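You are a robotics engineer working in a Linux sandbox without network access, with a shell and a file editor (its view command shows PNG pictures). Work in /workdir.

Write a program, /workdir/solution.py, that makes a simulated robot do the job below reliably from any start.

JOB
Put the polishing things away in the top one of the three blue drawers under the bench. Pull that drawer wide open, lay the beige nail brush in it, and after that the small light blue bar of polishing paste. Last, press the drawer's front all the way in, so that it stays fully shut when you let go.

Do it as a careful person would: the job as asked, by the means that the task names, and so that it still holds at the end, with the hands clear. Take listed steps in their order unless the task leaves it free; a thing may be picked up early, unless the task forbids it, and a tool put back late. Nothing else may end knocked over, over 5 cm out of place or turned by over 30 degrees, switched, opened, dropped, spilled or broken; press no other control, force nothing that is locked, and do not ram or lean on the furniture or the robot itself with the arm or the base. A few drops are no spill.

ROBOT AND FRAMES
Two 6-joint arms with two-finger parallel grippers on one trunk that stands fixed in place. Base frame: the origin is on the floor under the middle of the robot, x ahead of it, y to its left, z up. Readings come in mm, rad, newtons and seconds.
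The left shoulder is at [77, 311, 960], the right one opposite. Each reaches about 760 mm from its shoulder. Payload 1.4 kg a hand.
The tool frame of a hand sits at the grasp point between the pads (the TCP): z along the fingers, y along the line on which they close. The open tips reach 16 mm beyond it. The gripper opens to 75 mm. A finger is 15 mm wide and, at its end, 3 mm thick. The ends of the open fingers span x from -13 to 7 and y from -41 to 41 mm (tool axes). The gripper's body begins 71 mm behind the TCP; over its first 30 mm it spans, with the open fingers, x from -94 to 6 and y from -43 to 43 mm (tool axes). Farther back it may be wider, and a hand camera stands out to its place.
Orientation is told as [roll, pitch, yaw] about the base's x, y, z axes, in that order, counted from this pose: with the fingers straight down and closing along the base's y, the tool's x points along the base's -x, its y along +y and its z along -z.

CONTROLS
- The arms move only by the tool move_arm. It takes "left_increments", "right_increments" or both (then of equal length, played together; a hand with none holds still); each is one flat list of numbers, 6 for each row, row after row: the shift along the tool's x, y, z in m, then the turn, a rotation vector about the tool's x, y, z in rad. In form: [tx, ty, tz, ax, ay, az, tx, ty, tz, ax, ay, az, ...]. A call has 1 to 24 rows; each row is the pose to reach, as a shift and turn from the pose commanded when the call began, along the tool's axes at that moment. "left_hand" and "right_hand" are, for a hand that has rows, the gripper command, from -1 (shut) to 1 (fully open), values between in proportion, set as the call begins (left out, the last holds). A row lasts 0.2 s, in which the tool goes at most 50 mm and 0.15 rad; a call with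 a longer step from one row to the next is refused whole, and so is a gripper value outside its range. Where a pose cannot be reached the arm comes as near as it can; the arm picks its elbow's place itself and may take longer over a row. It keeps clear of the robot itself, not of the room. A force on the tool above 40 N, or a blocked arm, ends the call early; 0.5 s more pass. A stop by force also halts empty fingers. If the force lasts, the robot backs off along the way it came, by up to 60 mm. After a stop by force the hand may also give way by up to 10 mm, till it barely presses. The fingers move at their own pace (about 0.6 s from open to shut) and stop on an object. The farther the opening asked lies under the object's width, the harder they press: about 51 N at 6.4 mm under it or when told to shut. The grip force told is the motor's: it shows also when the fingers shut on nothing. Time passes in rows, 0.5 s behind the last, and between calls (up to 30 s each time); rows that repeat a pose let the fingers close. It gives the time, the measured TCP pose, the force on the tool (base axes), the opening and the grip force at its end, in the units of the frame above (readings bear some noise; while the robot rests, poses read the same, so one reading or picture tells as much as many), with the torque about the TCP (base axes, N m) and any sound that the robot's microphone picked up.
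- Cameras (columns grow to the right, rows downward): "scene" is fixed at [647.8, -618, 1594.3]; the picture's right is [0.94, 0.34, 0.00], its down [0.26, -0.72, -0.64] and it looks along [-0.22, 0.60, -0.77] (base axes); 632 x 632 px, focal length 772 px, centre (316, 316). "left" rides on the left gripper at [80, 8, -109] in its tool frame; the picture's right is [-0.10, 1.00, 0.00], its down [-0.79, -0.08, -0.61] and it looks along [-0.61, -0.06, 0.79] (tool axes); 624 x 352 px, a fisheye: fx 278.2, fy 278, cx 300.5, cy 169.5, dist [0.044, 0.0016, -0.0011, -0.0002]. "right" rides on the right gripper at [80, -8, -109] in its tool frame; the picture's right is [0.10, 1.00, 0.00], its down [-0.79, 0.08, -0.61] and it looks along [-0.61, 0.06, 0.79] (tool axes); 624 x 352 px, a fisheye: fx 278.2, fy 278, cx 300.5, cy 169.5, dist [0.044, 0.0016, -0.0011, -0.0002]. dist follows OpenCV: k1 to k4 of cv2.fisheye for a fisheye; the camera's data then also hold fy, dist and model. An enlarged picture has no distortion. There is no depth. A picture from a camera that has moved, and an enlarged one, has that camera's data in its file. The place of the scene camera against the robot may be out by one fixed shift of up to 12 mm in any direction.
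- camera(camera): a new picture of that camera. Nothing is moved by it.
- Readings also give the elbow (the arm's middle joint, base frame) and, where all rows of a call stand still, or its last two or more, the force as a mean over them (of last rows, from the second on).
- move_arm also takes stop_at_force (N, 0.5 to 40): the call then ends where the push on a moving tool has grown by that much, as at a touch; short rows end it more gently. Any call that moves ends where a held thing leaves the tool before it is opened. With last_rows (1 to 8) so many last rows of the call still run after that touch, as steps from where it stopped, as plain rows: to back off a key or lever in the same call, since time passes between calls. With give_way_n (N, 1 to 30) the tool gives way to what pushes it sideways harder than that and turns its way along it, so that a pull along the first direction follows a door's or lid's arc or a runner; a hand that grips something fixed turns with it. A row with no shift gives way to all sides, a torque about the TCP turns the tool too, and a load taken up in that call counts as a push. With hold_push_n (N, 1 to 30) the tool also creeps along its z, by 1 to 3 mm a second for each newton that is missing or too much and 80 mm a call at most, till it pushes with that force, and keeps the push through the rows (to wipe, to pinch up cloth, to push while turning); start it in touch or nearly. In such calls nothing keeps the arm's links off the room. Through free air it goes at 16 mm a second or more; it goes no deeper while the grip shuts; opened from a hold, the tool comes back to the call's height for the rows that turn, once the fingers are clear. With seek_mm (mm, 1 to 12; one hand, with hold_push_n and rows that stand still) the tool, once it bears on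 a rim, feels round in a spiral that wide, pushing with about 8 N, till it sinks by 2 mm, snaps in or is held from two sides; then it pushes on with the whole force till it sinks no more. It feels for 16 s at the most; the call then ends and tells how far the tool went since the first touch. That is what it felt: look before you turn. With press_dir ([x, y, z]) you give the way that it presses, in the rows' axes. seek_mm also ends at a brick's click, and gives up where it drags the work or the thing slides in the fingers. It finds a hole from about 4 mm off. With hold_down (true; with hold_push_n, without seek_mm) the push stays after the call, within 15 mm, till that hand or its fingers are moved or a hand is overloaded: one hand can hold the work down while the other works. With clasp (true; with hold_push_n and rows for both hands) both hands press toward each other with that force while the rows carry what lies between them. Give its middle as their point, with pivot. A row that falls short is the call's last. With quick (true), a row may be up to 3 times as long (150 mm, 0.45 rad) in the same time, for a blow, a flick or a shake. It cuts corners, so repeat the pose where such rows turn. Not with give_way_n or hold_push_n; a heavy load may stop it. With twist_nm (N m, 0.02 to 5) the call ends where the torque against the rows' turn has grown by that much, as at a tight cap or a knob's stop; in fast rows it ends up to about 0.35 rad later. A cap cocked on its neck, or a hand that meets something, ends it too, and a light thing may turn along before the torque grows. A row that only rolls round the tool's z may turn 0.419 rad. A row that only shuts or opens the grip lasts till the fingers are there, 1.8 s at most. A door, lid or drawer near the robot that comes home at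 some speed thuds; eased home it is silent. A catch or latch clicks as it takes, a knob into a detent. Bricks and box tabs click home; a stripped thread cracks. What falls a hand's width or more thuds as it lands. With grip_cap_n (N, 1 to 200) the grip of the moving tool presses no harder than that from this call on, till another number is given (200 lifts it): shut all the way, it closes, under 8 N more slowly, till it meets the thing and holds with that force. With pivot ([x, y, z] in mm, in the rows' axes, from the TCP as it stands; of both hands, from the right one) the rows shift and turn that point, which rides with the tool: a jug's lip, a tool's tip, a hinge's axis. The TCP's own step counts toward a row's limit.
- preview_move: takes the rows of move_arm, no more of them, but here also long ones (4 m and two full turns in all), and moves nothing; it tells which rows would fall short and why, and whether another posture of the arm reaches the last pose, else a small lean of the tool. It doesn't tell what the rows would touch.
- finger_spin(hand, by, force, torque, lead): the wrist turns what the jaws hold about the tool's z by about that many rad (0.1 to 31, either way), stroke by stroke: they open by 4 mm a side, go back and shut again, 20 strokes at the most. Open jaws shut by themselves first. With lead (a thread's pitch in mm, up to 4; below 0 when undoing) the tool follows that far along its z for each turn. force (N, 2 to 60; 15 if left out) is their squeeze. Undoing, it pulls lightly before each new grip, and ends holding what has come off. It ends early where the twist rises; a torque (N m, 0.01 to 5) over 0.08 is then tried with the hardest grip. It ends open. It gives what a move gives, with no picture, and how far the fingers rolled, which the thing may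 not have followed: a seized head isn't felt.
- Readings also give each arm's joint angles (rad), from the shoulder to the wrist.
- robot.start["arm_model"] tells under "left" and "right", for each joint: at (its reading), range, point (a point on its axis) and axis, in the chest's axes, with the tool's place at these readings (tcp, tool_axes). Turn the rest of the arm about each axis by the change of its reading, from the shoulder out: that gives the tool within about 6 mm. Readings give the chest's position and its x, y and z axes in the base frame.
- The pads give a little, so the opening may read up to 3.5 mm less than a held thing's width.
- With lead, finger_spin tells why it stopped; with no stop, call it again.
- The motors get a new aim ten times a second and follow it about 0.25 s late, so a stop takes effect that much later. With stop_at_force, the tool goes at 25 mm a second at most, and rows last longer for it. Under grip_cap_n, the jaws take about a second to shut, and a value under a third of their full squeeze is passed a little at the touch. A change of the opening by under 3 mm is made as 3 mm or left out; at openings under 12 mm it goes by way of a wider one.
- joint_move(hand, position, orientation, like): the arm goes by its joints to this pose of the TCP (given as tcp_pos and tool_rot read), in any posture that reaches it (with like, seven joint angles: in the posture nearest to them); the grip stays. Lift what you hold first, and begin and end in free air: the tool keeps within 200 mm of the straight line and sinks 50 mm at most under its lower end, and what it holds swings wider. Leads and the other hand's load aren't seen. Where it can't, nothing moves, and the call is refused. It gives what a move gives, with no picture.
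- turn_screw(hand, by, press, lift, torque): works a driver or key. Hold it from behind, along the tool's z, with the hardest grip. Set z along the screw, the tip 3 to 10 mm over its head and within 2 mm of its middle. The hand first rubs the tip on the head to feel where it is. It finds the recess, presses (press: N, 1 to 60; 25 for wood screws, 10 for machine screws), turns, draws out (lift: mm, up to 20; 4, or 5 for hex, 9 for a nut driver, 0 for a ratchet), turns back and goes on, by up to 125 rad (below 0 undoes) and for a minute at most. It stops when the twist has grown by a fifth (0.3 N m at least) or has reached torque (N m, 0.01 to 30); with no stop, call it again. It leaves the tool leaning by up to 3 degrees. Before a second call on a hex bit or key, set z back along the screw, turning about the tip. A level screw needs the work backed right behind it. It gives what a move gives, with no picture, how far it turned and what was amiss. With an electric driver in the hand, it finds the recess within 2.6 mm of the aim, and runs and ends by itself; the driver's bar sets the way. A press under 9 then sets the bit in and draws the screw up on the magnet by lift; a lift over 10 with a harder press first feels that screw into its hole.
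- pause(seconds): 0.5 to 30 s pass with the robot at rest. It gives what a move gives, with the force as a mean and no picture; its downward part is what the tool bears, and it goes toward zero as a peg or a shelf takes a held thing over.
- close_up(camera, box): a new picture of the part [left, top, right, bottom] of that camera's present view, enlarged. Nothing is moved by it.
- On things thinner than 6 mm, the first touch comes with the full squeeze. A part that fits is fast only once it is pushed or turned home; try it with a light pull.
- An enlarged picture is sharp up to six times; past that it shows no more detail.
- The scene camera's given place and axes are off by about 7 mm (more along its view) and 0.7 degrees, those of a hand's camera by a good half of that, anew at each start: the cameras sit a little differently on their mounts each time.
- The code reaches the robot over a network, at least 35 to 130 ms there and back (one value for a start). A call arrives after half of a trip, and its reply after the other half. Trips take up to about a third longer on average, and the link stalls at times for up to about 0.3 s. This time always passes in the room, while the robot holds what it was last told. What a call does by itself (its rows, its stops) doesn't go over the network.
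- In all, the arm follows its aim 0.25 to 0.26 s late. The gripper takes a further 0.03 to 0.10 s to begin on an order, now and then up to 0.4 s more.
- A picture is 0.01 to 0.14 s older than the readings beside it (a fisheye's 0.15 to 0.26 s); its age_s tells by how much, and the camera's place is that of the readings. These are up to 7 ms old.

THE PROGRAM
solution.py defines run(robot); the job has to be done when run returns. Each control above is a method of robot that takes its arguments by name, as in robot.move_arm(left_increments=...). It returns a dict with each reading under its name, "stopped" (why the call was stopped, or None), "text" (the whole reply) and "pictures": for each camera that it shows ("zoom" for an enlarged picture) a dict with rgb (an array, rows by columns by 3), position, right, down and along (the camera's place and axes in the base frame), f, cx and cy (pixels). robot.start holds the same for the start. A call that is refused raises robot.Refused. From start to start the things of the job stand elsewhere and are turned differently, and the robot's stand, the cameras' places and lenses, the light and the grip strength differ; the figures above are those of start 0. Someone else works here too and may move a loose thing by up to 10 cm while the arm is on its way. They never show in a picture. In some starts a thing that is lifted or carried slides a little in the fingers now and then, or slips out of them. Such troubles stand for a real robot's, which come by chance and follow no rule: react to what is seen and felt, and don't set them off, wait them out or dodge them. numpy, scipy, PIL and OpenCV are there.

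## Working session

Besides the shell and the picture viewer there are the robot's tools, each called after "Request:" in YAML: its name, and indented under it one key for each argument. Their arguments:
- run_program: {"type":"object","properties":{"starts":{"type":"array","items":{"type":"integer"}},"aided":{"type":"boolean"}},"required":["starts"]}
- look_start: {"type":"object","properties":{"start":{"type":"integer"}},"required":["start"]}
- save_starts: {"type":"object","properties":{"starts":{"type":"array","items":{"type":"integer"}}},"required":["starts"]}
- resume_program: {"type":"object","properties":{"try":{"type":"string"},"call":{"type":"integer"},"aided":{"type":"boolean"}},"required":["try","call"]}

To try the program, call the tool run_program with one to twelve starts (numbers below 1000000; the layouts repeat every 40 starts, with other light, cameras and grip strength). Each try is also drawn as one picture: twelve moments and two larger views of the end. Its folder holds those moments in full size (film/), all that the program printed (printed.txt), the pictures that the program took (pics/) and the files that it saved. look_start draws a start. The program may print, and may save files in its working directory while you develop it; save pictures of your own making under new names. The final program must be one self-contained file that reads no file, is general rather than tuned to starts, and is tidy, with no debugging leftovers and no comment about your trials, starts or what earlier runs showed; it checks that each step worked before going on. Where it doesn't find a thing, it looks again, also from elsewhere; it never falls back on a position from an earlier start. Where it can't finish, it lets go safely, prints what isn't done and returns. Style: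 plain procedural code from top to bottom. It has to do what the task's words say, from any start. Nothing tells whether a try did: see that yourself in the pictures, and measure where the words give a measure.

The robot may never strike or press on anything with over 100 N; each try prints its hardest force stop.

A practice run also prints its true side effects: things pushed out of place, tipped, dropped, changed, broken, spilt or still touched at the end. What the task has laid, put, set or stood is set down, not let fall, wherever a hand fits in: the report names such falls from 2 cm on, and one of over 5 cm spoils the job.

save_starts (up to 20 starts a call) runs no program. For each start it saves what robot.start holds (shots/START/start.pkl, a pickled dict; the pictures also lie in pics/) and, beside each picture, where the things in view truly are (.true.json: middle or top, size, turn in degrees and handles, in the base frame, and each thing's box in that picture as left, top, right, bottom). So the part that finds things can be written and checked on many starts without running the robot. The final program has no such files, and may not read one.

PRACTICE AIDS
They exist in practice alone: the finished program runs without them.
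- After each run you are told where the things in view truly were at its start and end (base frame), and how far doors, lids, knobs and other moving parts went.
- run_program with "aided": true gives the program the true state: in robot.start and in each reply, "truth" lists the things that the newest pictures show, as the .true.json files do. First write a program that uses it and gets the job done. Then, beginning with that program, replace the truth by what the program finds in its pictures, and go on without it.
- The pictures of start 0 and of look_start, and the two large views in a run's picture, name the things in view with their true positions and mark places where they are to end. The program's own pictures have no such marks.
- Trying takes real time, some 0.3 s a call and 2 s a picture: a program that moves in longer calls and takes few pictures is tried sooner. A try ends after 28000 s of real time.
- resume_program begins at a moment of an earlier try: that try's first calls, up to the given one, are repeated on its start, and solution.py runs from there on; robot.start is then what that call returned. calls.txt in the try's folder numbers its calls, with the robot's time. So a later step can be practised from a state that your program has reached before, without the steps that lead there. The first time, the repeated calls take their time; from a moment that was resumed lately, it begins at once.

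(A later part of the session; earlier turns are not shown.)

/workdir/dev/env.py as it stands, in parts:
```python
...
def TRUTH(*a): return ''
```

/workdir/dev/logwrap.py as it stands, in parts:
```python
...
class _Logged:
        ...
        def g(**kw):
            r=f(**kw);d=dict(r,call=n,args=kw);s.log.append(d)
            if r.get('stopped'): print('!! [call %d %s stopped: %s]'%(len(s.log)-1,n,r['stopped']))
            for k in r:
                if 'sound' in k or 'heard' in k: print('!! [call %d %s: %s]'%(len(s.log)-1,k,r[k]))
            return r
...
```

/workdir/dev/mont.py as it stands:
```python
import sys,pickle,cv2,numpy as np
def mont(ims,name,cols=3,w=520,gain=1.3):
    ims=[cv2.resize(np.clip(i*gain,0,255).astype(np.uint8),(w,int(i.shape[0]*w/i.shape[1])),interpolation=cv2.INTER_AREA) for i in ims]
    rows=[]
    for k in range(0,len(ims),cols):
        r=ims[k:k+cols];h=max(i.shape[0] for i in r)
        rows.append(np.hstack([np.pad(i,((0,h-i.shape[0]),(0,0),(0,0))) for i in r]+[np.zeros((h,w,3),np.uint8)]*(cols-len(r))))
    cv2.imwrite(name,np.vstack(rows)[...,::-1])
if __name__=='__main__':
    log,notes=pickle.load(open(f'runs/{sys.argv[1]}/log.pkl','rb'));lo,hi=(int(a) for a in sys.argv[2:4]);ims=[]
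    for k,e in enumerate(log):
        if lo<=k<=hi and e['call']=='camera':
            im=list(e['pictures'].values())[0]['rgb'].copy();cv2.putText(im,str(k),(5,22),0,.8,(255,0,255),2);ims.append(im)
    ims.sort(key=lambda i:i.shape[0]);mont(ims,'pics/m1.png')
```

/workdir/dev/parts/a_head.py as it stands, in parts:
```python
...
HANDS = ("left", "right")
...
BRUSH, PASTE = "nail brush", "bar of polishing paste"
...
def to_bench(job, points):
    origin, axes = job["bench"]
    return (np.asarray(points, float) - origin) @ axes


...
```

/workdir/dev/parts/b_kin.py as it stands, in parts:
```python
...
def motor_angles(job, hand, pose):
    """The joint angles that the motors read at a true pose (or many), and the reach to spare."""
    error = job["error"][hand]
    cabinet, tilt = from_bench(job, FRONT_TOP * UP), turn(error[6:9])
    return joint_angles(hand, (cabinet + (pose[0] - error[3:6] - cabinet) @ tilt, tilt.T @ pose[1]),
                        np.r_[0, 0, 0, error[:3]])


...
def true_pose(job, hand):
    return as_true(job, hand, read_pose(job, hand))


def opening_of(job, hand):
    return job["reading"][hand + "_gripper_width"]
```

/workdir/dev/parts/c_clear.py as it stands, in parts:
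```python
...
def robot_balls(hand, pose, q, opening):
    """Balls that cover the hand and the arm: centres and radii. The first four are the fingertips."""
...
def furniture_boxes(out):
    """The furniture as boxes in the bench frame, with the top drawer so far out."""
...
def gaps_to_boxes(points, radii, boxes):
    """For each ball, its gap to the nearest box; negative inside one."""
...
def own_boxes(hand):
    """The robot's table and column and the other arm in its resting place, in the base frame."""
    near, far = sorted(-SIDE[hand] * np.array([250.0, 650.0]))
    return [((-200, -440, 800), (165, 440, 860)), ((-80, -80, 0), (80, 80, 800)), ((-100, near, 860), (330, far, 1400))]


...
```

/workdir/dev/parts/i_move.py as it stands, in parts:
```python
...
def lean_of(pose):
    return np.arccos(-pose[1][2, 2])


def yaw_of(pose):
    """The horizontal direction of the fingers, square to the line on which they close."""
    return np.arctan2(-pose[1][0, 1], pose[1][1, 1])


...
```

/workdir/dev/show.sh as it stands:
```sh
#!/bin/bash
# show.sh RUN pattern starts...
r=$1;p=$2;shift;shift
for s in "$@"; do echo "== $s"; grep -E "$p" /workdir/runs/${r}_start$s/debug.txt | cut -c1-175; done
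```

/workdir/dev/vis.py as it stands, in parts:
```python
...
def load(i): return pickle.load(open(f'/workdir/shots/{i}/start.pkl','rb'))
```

```bash
cd /workdir; dev/show.sh 008 "still|grasp|down|gripped|lifted|place|over|laid|NO WAY|!!|slide|bear" 1 2 | cut -c1-150; dev/show.sh 008 "slide" 13
```

```text
== 1
 16 slide left [  0. 648.   0.   1.] [-30.  30.  35.  35.] gap -121.0 spare -21.0
 16 slide right [  0. 648.   0.  -1.] [15. 30. 35. 65.] gap 39.0 spare 27.0
 24 bear [-315.6    3.7  647.8] [ 4.   0.8 -7.5] 307.1
 25 bear [-318.5    3.7  647.2] [ 4.6  2.5 -5.3] 310.0
 36 grasp left 9.6 lean, skew [76. 40.] -14.0
 37 still 0.14 [-0.3 14.8  3.6] [-4.3]
 40 grasp left 9.6 lean, skew [64.1 40. ] -14.0
 41 still 0.9 [ 1.9 -4.9 -0.1] [-2.3]
 49 down [ 7.5 -1.9 28.1] [-6.6, 0.2, 9.1]
 49 gripped 74.9 0.1 true [ 42. 219. 797.] rel [ -2.5 -10.  -30.3] yaw-tool -39 tilt 0 z [780.0, 814.0]
 49 lifted 74.9 true [ 42. 219. 797.] rel [ -2.5 -10.  -30.3] yaw-tool -39 tilt 0 z [780.0, 814.0]
 55 grasp left 9.7 lean, skew [64.4 40. ] 0.0
 56 still 0.84 [ 1.2 -3.1 -0.6] [-0.5]
 66 down [ 7.9 -3.6 29.4] [-5.3, 0.7, 8.8]
 66 gripped 74.6 0.1 true [ 42. 217. 801.] rel [-15.   -0.6 -28.5] yaw-tool -40 tilt 6 z [779.0, 823.0]
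 66 lifted 74.6 true [ 42. 217. 801.] rel [-15.   -0.6 -28.5] yaw-tool -40 tilt 6 z [779.0, 823.0]
 72 grasp left 9.7 lean, skew [64.4 40. ] 0.0
 73 still 0.84 [ 2.7 -1.5  1.2] [-1.7]
 83 down [ 8.7 -0.7 32.8] [6.8, -1.5, 7.8]
 83 gripped 74.6 0.1 true [ 42. 218. 797.] rel [-15.9  -2.  -33.7] yaw-tool -41 tilt 1 z [780.0, 815.0]
 83 lifted 74.6 true [ 42. 218. 797.] rel [-15.9  -2.  -33.7] yaw-tool -41 tilt 1 z [780.0, 815.0]
 89 grasp left 10.6 lean, skew [64.4 40. ] 0.0
 90 still 0.83 [-3.9 -0.2 -5.6] [0.8]
 96 down [-0.2 -0.1  1.6] [-15.4, 1.9, 3.2]
 98 gripped 36.7 18.7 true [ 42. 217. 797.] rel [-7.  2. -2.] yaw-tool -1 tilt 0 z [780.0, 814.0]
 99 lifted 36.6 true [ 36. 218. 825.] rel [-6.9  2.3 -3.1] yaw-tool -1 tilt 0 z [807.0, 842.0]
 99 place 2.5 [-177.8  -60.   579. ] [-75.  48.] True
102 over 36.6 true [-175.  -54.  624.] rel [-12.    4.2  -0.7] yaw-tool -1 tilt 17 z [593.0, 655.0]
107 laid 35.6 [ 2.3 -2.2  1.3] [-5.5, 2.2, 5.7] true [-176.  -53.  596.] rel [-9.   1.9 -3.5] yaw-tool -2 tilt 1 z [579.0, 613.0]
117 grasp left 11.9 lean, skew [68. 16.] -5.0
118 still 0.72 [ 4.2 -1.4 -0.5] [-0.6]
125 down [0.8 0.  1.3] [-3.0, -0.1, 0.3]
127 gripped 24.6 19.4 true [ 77. 292. 789.] rel [-2.6  2.4 -3.9] yaw-tool 1 tilt 0 z [780.0, 798.0]
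128 lifted 24.6 true [ 71. 292. 811.] rel [-2.7  1.8 -4.4] yaw-tool 1 tilt 3 z [800.0, 821.0]
128 place 9.5 [-213.8   84.   579. ] [-90.  13.] True
132 over 24.6 true [-207.   73.  637.] rel [-10.4   4.5   1.4] yaw-tool 3 tilt 56 z [603.0, 671.0]
137 laid 24.6 [9.5 1.5 2.3] [5.1, -3.4, 12.2] true [-200.  103.  595.] rel [-12.2   4.3  -0.1] yaw-tool 1 tilt 12 z [579.0, 612.0]
141 slide left [115. 645.  20.   1.] [-30.  30.  35.  65.] gap 18.0 spare 9.0
141 slide right [-115.  645.   20.   -1.] [ 0. 30. 35. 65.] gap 25.0 spare 31.0
147 bear [   0.2 -114.4  633.7] [-11.2  -2.    7.4] 16.5
!! [call 148 heard: thud]
148 bear [  14.9 -112.6  650.7] [-4.9 -0.9  4.3] 0.1
149 bear [  17.1 -111.6  649.9] [-12.6  -2.2   7. ] -0.0
150 bear [  17.9 -110.8  646.9] [-13.6  -1.4   8.6] -0.0
151 bear [  19.3 -110.   643.9] [-7.3  0.9  2.6] -0.0
152 bear [  21.  -109.3  640.4] [-4.4  2.3  0.9] -0.0
153 bear [  23.  -108.5  635.7] [-17.7  -0.7   8.9] -0.0
154 bear [  24.7 -108.1  632.8] [-16.8  -0.    7.7] -0.0
!! [call 155 move_arm stopped: stopped in row 3 (right hand): the force on the tool passed its limit at 40 N (the readings are from after the stop); t
== 2
 16 slide left [  0. 648.   0.   1.] [-30.  30.  35.  80.] gap 19.0 spare 15.0
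 16 slide right [  0. 648.   0.  -1.] [ 0. 30. 35. 65.] gap 29.0 spare 24.0
 24 bear [-317.1    3.   643.7] [ 5.1  3.  -1.7] 313.0
 35 grasp right 5.9 lean, skew [ 76.1 -32. ] -21.0
 36 still 0.87 [3.5 2.  3.4] [0.6]
 41 down [0.4 1.  0.4] [-4.8, -1.5, 1.6]
 43 gripped 36.2 16.7 true [ 49. 116. 797.] rel [14.8  2.2  0.1] yaw-tool 3 tilt 0 z [780.0, 814.0]
 44 lifted 36.2 true [ 46. 114. 825.] rel [14.6  1.2 -1.8] yaw-tool 2 tilt 2 z [807.0, 844.0]
 44 place 1.1 [-36.7 -60.  579. ] [ 0. 41.] True
!! [call 47 move_arm stopped: stopped in row 3 (right hand): the force on the tool passed its limit at 40 N (the readings are from after the stop); th
!! [call 48 move_arm stopped: stopped in row 1 (right hand): the force on the tool passed its limit at 40 N (the readings are from after the stop); th
!! [call 50 move_arm stopped: stopped in row 1 (right hand): the force on the tool passed its limit at 40 N (the readings are from after the stop); th
 51 over 36.0 true [-41. -51. 641.] rel [12.6  5.8 -5.4] yaw-tool 2 tilt 38 z [598.0, 685.0]
!! [call 52 move_arm stopped: stopped in row 6 (right hand): the force on the tool passed its limit at 40 N (the readings are from after the stop); th
 56 laid 35.8 [ 3.5  0.7 11.4] [1.5, 2.8, 0.2] true [-39. -54. 605.] rel [15.6  5.2 -2.4] yaw-tool -0 tilt 13 z [578.0, 632.0]
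 65 grasp left 2.0 lean, skew [52. 32.] 0.0
 66 still 0.86 [-3.7  2.1 -0.9] [0.6]
 75 down [-0.1 -0.4  1.6] [-3.2, 0.5, 2.4]
 77 gripped 24.7 16.8 true [ 15. 221. 789.] rel [-7.   4.4 -6.9] yaw-tool 0 tilt 1 z [780.0, 798.0]
 78 lifted 24.7 true [  7. 223. 810.] rel [-5.8  2.4 -7.6] yaw-tool -0 tilt 3 z [799.0, 820.0]
 78 place 0.1 [-180.7  -60.   579. ] [-75.  41.] True
 81 over 24.7 true [-176.  -49.  605.] rel [-11.6   7.   -7.3] yaw-tool -0 tilt 12 z [589.0, 621.0]
 86 laid 24.7 [ 5.2 -4.7  4.8] [-6.1, 5.4, 12.1] true [-172.  -54.  592.] rel [-9.5  6.1 -5.2] yaw-tool -1 tilt 6 z [579.0, 605.0]
 90 slide left [115. 645.  20.   1.] [-15.  30.  35.  65.] gap 24.0 spare 37.0
 90 slide right [-115.  645.   20.   -1.] [ 0. 30. 35. 65.] gap 25.0 spare 55.0
!! [call 97 heard: thud]
 97 bear [  10.5 -112.6  642.7] [-2.5 -0.7  1.2] 0.2
 98 bear [  16.4 -111.1  647.5] [-8.1 -2.4  5.8] -0.0
 99 bear [  16.9 -110.6  644.9] [-12.4  -1.9   8.2] -0.0
100 bear [  17.4 -110.4  641.6] [-15.   -1.3   8.1] -0.0
101 bear [  17.6 -109.4  638.9] [-16.7  -0.3   9.1] -0.0
102 bear [  18.4 -108.9  634.9] [-20.8  -1.6  10.9] -0.0
== 13
 16 slide left [  0. 648.   0.   1.] [ 0. 30. 35. 80.] gap -16.0 spare 23.0
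 16 slide right [  0. 648.   0.  -1.] [ 0. 30. 35. 80.] gap -23.0 spare 95.0
!!     hand, way = plan_slide(job, [0.0], HANDLE_HEIGHTS[0], 0.0, 20)
!!   File "solution.py", line 937, in plan_slide
```

```bash
cd /workdir; dev/show.sh 008 "still|grasp|down|gripped|place|laid|NO WAY" 10 14 19| cut -c1-150
```

```text
== 10
 37 grasp left 17.7 lean, skew [80.2 40. ] -28.0
 38 still 0.18 [-12.4   3.1   5.7] [-10.7]
 41 grasp left 14.5 lean, skew [80.2 32. ] -28.0
 42 still 0.59 [-2.9  5.4  4.5] [-4.5]
 45 down [-1.3 -0.2  0.3] [-3.1, 0.1, 2.7]
 47 gripped 36.5 16.7 true [ 53.  64. 798.] rel [19.6 11.2 -2. ] yaw-tool -0 tilt 2 z [780.0, 815.0]
 48 place 4.4 [-179.1  -48.   579. ] [-75.  48.] True
 56 laid 35.6 [ 3.3 -3.   2.4] [-0.2, 0.0, 4.2] true [-174.  -46.  596.] rel [24.2  3.1 -1.6] yaw-tool -1 tilt 1 z [579.0, 614.0]
 66 grasp left 11.1 lean, skew [72.1 32. ] -5.0
 67 still 0.86 [ 3.1 -9.4  1.7] [-2.7]
 74 down [ 2.  -0.3  3.1] [-2.0, 1.5, 2.2]
 76 gripped 24.7 15.9 true [ 46. 192. 790.] rel [-9.9 10.1 -4.3] yaw-tool -0 tilt 5 z [780.0, 801.0]
 77 place 6.9 [-215.1   96.   579. ] [-90.  48.] True
 85 laid 24.7 [ 3.4 -4.2  5. ] [-6.1, 2.0, 11.8] true [-208.  104.  600.] rel [-6.9  3.7  3.1] yaw-tool -1 tilt 20 z [579.0, 620.0]
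== 14
 36 grasp left 10.2 lean, skew [52.7 24. ] -14.0
 37 still 0.78 [-0.2  2.1 -2.4] [0.3]
 45 down [ 1.1 -2.2  5.7] [7.7, 0.0, 4.4]
 47 gripped 37.2 18.9 true [172.5  55.2 797. ] rel [-5.4  2.5  0.6] yaw-tool -4 tilt 0 z [780.0, 814.0]
 48 place 2.6 [-27.2  96.  579. ] [-15.  48.] True
 57 laid 36.4 [ 1.8 -3.6  0.5] [2.0, -2.6, 1.5] true [-35.4  99.  598. ] rel [ 2.9  3.8 -2.4] yaw-tool -2 tilt 8 z [578.0, 617.0]
 67 grasp left 3.7 lean, skew [12.  0.] 0.0
 68 still 0.99 [-0.4  1.6  0.2] [-1.2]
 72 down [-0.3 -0.3  0. ] [-5.6, 0.6, 1.5]
 74 gripped 24.6 20.0 true [ 58.7 273.7 789. ] rel [-1.5  5.6 -6.9] yaw-tool -0 tilt 0 z [780.0, 798.0]
 75 place 3.7 [-207.2  132.   579. ] [-75.  13.] True
 84 laid 24.6 [-0.2 -3.   5. ] [-4.5, 4.1, 12.1] true [-199.4  135.8  590. ] rel [-4.4  9.4 -9.3] yaw-tool -1 tilt 1 z [580.0, 599.0]
== 19
 36 grasp right 4.9 lean, skew [ 64. -32.] -21.0
 37 still 0.9 [ 0.4 -4.5  0.9] [-0.2]
 42 down [ 1.1  0.7 -0.3] [0.2, 1.5, 0.7]
 44 gripped 35.9 16.3 true [ 53.  61. 797.] rel [17.8  4.  -1.7] yaw-tool 2 tilt 0 z [780.0, 814.0]
 45 place 0.5 [-36.1 -60.  579. ] [ 0. 41.] True
 53 laid 35.6 [ 2.8  1.5 -1.2] [3.8, 1.9, 1.6] true [-38. -58. 596.] rel [16.6  0.5 -1. ] yaw-tool -0 tilt 0 z [579.0, 613.0]
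 62 grasp left 1.1 lean, skew [68. -8.] -5.0
 63 still 0.75 [ 3.4  1.4 -5. ] [1.4]
 70 down [ 2.6 -1.   2.8] [4.8, -1.7, -0.1]
 72 gripped 24.6 17.4 true [ 96. 198. 789.] rel [-3.7  3.7 -4.7] yaw-tool -1 tilt 0 z [780.0, 798.0]
 73 place 0.9 [-180.1  -60.   579. ] [-75.  41.] True
 82 laid 24.6 [ 7.2 -8.3  8.2] [2.9, -3.0, 5.9] true [-172.  -52.  601.] rel [-10.3   5.1   0.7] yaw-tool -1 tilt 23 z [579.0, 623.0]
```

```bash
cd /workdir; cat >> dev/env.py <<'E'
def job_at(run,k):
    log,notes=pickle.load(open(f'/workdir/runs/{run}/log.pkl','rb'))
    job=dict([n for n in notes if n['kind']=='locate' and n['at']<=k][-1]['job']);job['reading']=[e for e in log[:k+1] if 'left_tcp_pos' in e][-1];job['mount votes']={h:0. for h in HANDS}
    return job,log
def closest(job,hand,pose=None,n=3,skip=0):
    pose=pose or true_pose(job,hand);q,sp=motor_angles(job,hand,pose);c,r=robot_balls(hand,pose,q,opening_of(job,hand));cb=to_bench(job,c)
    G=[(round(float(g)),'ball%d'%i,'box%d'%j,cb[i].round()) for j,b in enumerate(furniture_boxes(job['out'])) for i,g in enumerate(gaps_to_boxes(cb,r,[b])) if i>=skip]
    G+=[(round(float(g)),'ball%d'%i,'own%d'%j,c[i].round()) for j,b in enumerate(own_boxes(hand)) for i,g in enumerate(gaps_to_boxes(c,r,[b]))]
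    return sorted(G,key=lambda g:g[0])[:n],round(float(sp))
E
python3 - <<'E'
import sys;sys.path.insert(0,'/workdir/dev')
from env import *
np.set_printoptions(legacy='1.25')
for k in range(44,57):
    job,log=job_at('008_start2',k);e=log[k];p=true_pose(job,'right')
    print(k,len(e['args'].get('right_increments',[]))//6,to_bench(job,p[0]),np.degrees([yaw_of(p),lean_of(p)]),e['right_wrist_force'],e['right_moment'],closest(job,'right',n=2))
print(log[47]['text'])
for run,h,ks in(('008_start19','left',range(76,84)),):
  for k in ks:
    job,log=job_at(run,k);e=log[k];p=true_pose(job,h)
    print(k,to_bench(job,p[0]),np.degrees([yaw_of(p),lean_of(p)]),e[h+'_wrist_force'],e[h+'_moment'],closest(job,h,n=1,skip=14),TRUTH(job,h,PASTE))
E
```

```text
44 6 [ 38.1 101.6 826.8] [52.9 74.4] [7.6, 3.7, -3.8] [-0.01, 0.02, 0.01] ([(12, 'ball22', 'box0', array([-43.,  -9., 774.])), (24, 'ball25', 'box0', array([-39.,  -3., 800.]))], 12)
45 13 [-98.1  71.8 811.1] [27.8 44.7] [6.9, 3.6, -2.5] [0.01, 0.14, -0.01] ([(66, 'ball0', 'box0', array([-82.,  60., 800.])), (70, 'ball2', 'box0', array([-86.,  53., 811.]))], 75)
46 12 [-53.4 -58.1 665.9] [ 0.8 40. ] [-3.7, 0.8, 0.9] [-0.18, -0.16, -0.03] ([(-4, 'ball12', 'box0', array([-20., -79., 759.])), (-3, 'ball13', 'box0', array([-21., -35., 759.]))], 70)
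47 3 [-61.4 -58.4 659.3] [ 0.2 36.9] [0.6, 0.9, -1.8] [0.02, -0.09, 0.04] ([(-1, 'ball12', 'box0', array([-23., -76., 751.])), (-1, 'ball13', 'box0', array([-23., -32., 749.]))], 63)
48 1 [-58.6 -57.2 659.6] [ 0.2 37.6] [-0.1, 0.8, 1.0] [-0.01, -0.01, 0.01] ([(-2, 'ball12', 'box0', array([-22., -76., 752.])), (-2, 'ball13', 'box0', array([-22., -32., 750.]))], 63)
49 1 [-57.5 -57.4 656.4] [ 0.2 37.4] [-11.8, -3.0, 7.1] [0.52, -1.74, 0.1] ([(-4, 'ball12', 'box0', array([-20., -76., 749.])), (-3, 'ball13', 'box0', array([-20., -32., 747.]))], 61)
50 1 [-61.3 -57.6 651.5] [ 0.2 36.8] [-0.2, 1.4, -1.1] [-0.06, 0.05, -0.04] ([(1, 'ball12', 'box0', array([-23., -75., 743.])), (2, 'ball13', 'box0', array([-23., -31., 741.]))], 61)
51 1 [-53.5 -56.8 646.4] [ 0.3 37.8] [-2.1, 2.2, 1.0] [-0.02, -0.33, -0.2] ([(0, 'ball12', 'box0', array([-17., -76., 739.])), (1, 'ball13', 'box0', array([-17., -32., 737.]))], 57)
52 14 [-55.  -61.  641.1] [-1.4 37.8] [0.3, 1.1, 0.2] [-0.07, 0.08, -0.08] ([(5, 'ball12', 'box0', array([-19., -79., 734.])), (7, 'ball13', 'box0', array([-18., -35., 731.]))], 55)
53 1 [-50.9 -54.7 635.9] [-0.3 40.4] [-4.6, -1.0, 3.4] [-0.01, 0.03, -0.05] ([(9, 'ball12', 'box0', array([-19., -76., 729.])), (10, 'ball13', 'box0', array([-18., -32., 729.]))], 60)
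54 1 [-56.2 -58.9 622.1] [-0.2 40.8] [-1.7, 0.8, 3.3] [-0.05, 0.07, -0.1] ([(23, 'ball18', 'box0', array([-50., -87., 736.])), (23, 'ball19', 'box0', array([-50., -29., 736.]))], 65)
55 1 [-53.2 -58.5 617. ] [-0.1 41.8] [-7.6, -1.4, 5.6] [-0.02, 0.0, -0.04] ([(24, 'ball18', 'box0', array([-49., -88., 731.])), (24, 'ball19', 'box0', array([-49., -30., 731.]))], 64)
56 1 [-54.6 -59.3 607.4] [ 0.3 42.1] [1.5, 2.8, 0.2] [-0.05, 0.02, -0.1] ([(17, 'ball0', 'box7', array([-46., -79., 602.])), (17, 'ball1', 'box7', array([-46., -39., 602.]))], 64)
clock: 87.3
left_tcp_pos: [203.2, 460.6, 1007.6]
left_tool_rot: [0.0, -0.013, 0.988]
left_wrist_force: [0.0, -0.3, 0.4]
left_moment: [0.03, -0.02, 0.01]
left_gripper_width: 74.9
left_grasp_force: 0.1
left_joint angles: [-0.867, -0.058, 0.0, 1.77, 1.417, 1.573, 0.12]
left_elbow: [62.9, 304.0, 1223.9]
right_tcp_pos: [591.9, -119.0, 656.9]
right_tool_rot: [-0.066, -0.627, 0.051]
right_wrist_force: [0.6, 0.9, -1.8]
right_moment: [0.02, -0.09, 0.04]
right_gripper_width: 36.0
right_grasp_force: 16.5
right_joint angles: [0.382, 1.262, 0.0, 1.243, 0.054, 1.826, 0.276]
right_elbow: [312.0, -198.9, 1040.0]
right joints allow a turn about the tool's z of: [1.745, -2.269]
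chest position: [-0.1, -0.0, 960.0]
chest axes: [[1.0, 0.0, 0.0001], [0.0, 1.0, 0.0], [-0.0001, 0.0, 1.0]]
stops so far: 1, the hardest at 40 N
stopped in row 3 (right hand): the force on the tool passed its limit at 40 N (the readings are from after the stop); the commanded pose is now the measured one
76 [-178.7  -61.3  625.9] [-74.6  40.9] [-9.8, 9.2, 6.0] [-0.07, -0.1, -0.03] ([(30, 'ball14', 'box3', array([-219.,  -24.,  694.]))], 29) 
77 [-179.   -62.8  622.6] [-74.7  40.9] [-5.0, 6.7, 3.2] [-0.01, -0.03, -0.04] ([(30, 'ball14', 'box3', array([-219.,  -25.,  690.]))], 27) 
78 [-178.9  -60.6  602.6] [-74.7  41.8] [-7.0, 3.8, 6.1] [0.01, 0.04, 0.03] ([(30, 'ball14', 'box3', array([-219.,  -22.,  670.]))], 25) 
79 [-176.9  -61.9  601.8] [-75.   42.5] [-4.5, 4.2, 7.6] [-0.05, 0.11, 0.02] ([(32, 'ball14', 'box3', array([-217.,  -22.,  668.]))], 24) 
80 [-174.   -63.9  601.7] [-75.   43.6] [2.0, -0.7, 5.0] [-0.03, 0.11, 0.0] ([(30, 'ball22', 'box7', array([-203.,   78.,  627.]))], 24) 
81 [-174.4  -63.6  600.8] [-74.9  44.1] [2.7, -2.1, 5.4] [-0.1, 0.14, 0.02] ([(28, 'ball22', 'box7', array([-204.,   78.,  625.]))], 26) 
82 [-174.3  -63.3  600.3] [-74.9  44.3] [2.9, -3.0, 5.9] [-0.15, 0.08, -0.04] ([(27, 'ball22', 'box7', array([-204.,   79.,  624.]))], 27) 
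83 [-174.   -64.5  601.2] [-75.3  45. ] [-2.8, 0.9, 2.6] [-0.12, -0.06, -0.03] ([(26, 'ball22', 'box7', array([-203.,   78.,  623.]))], 27) 
```

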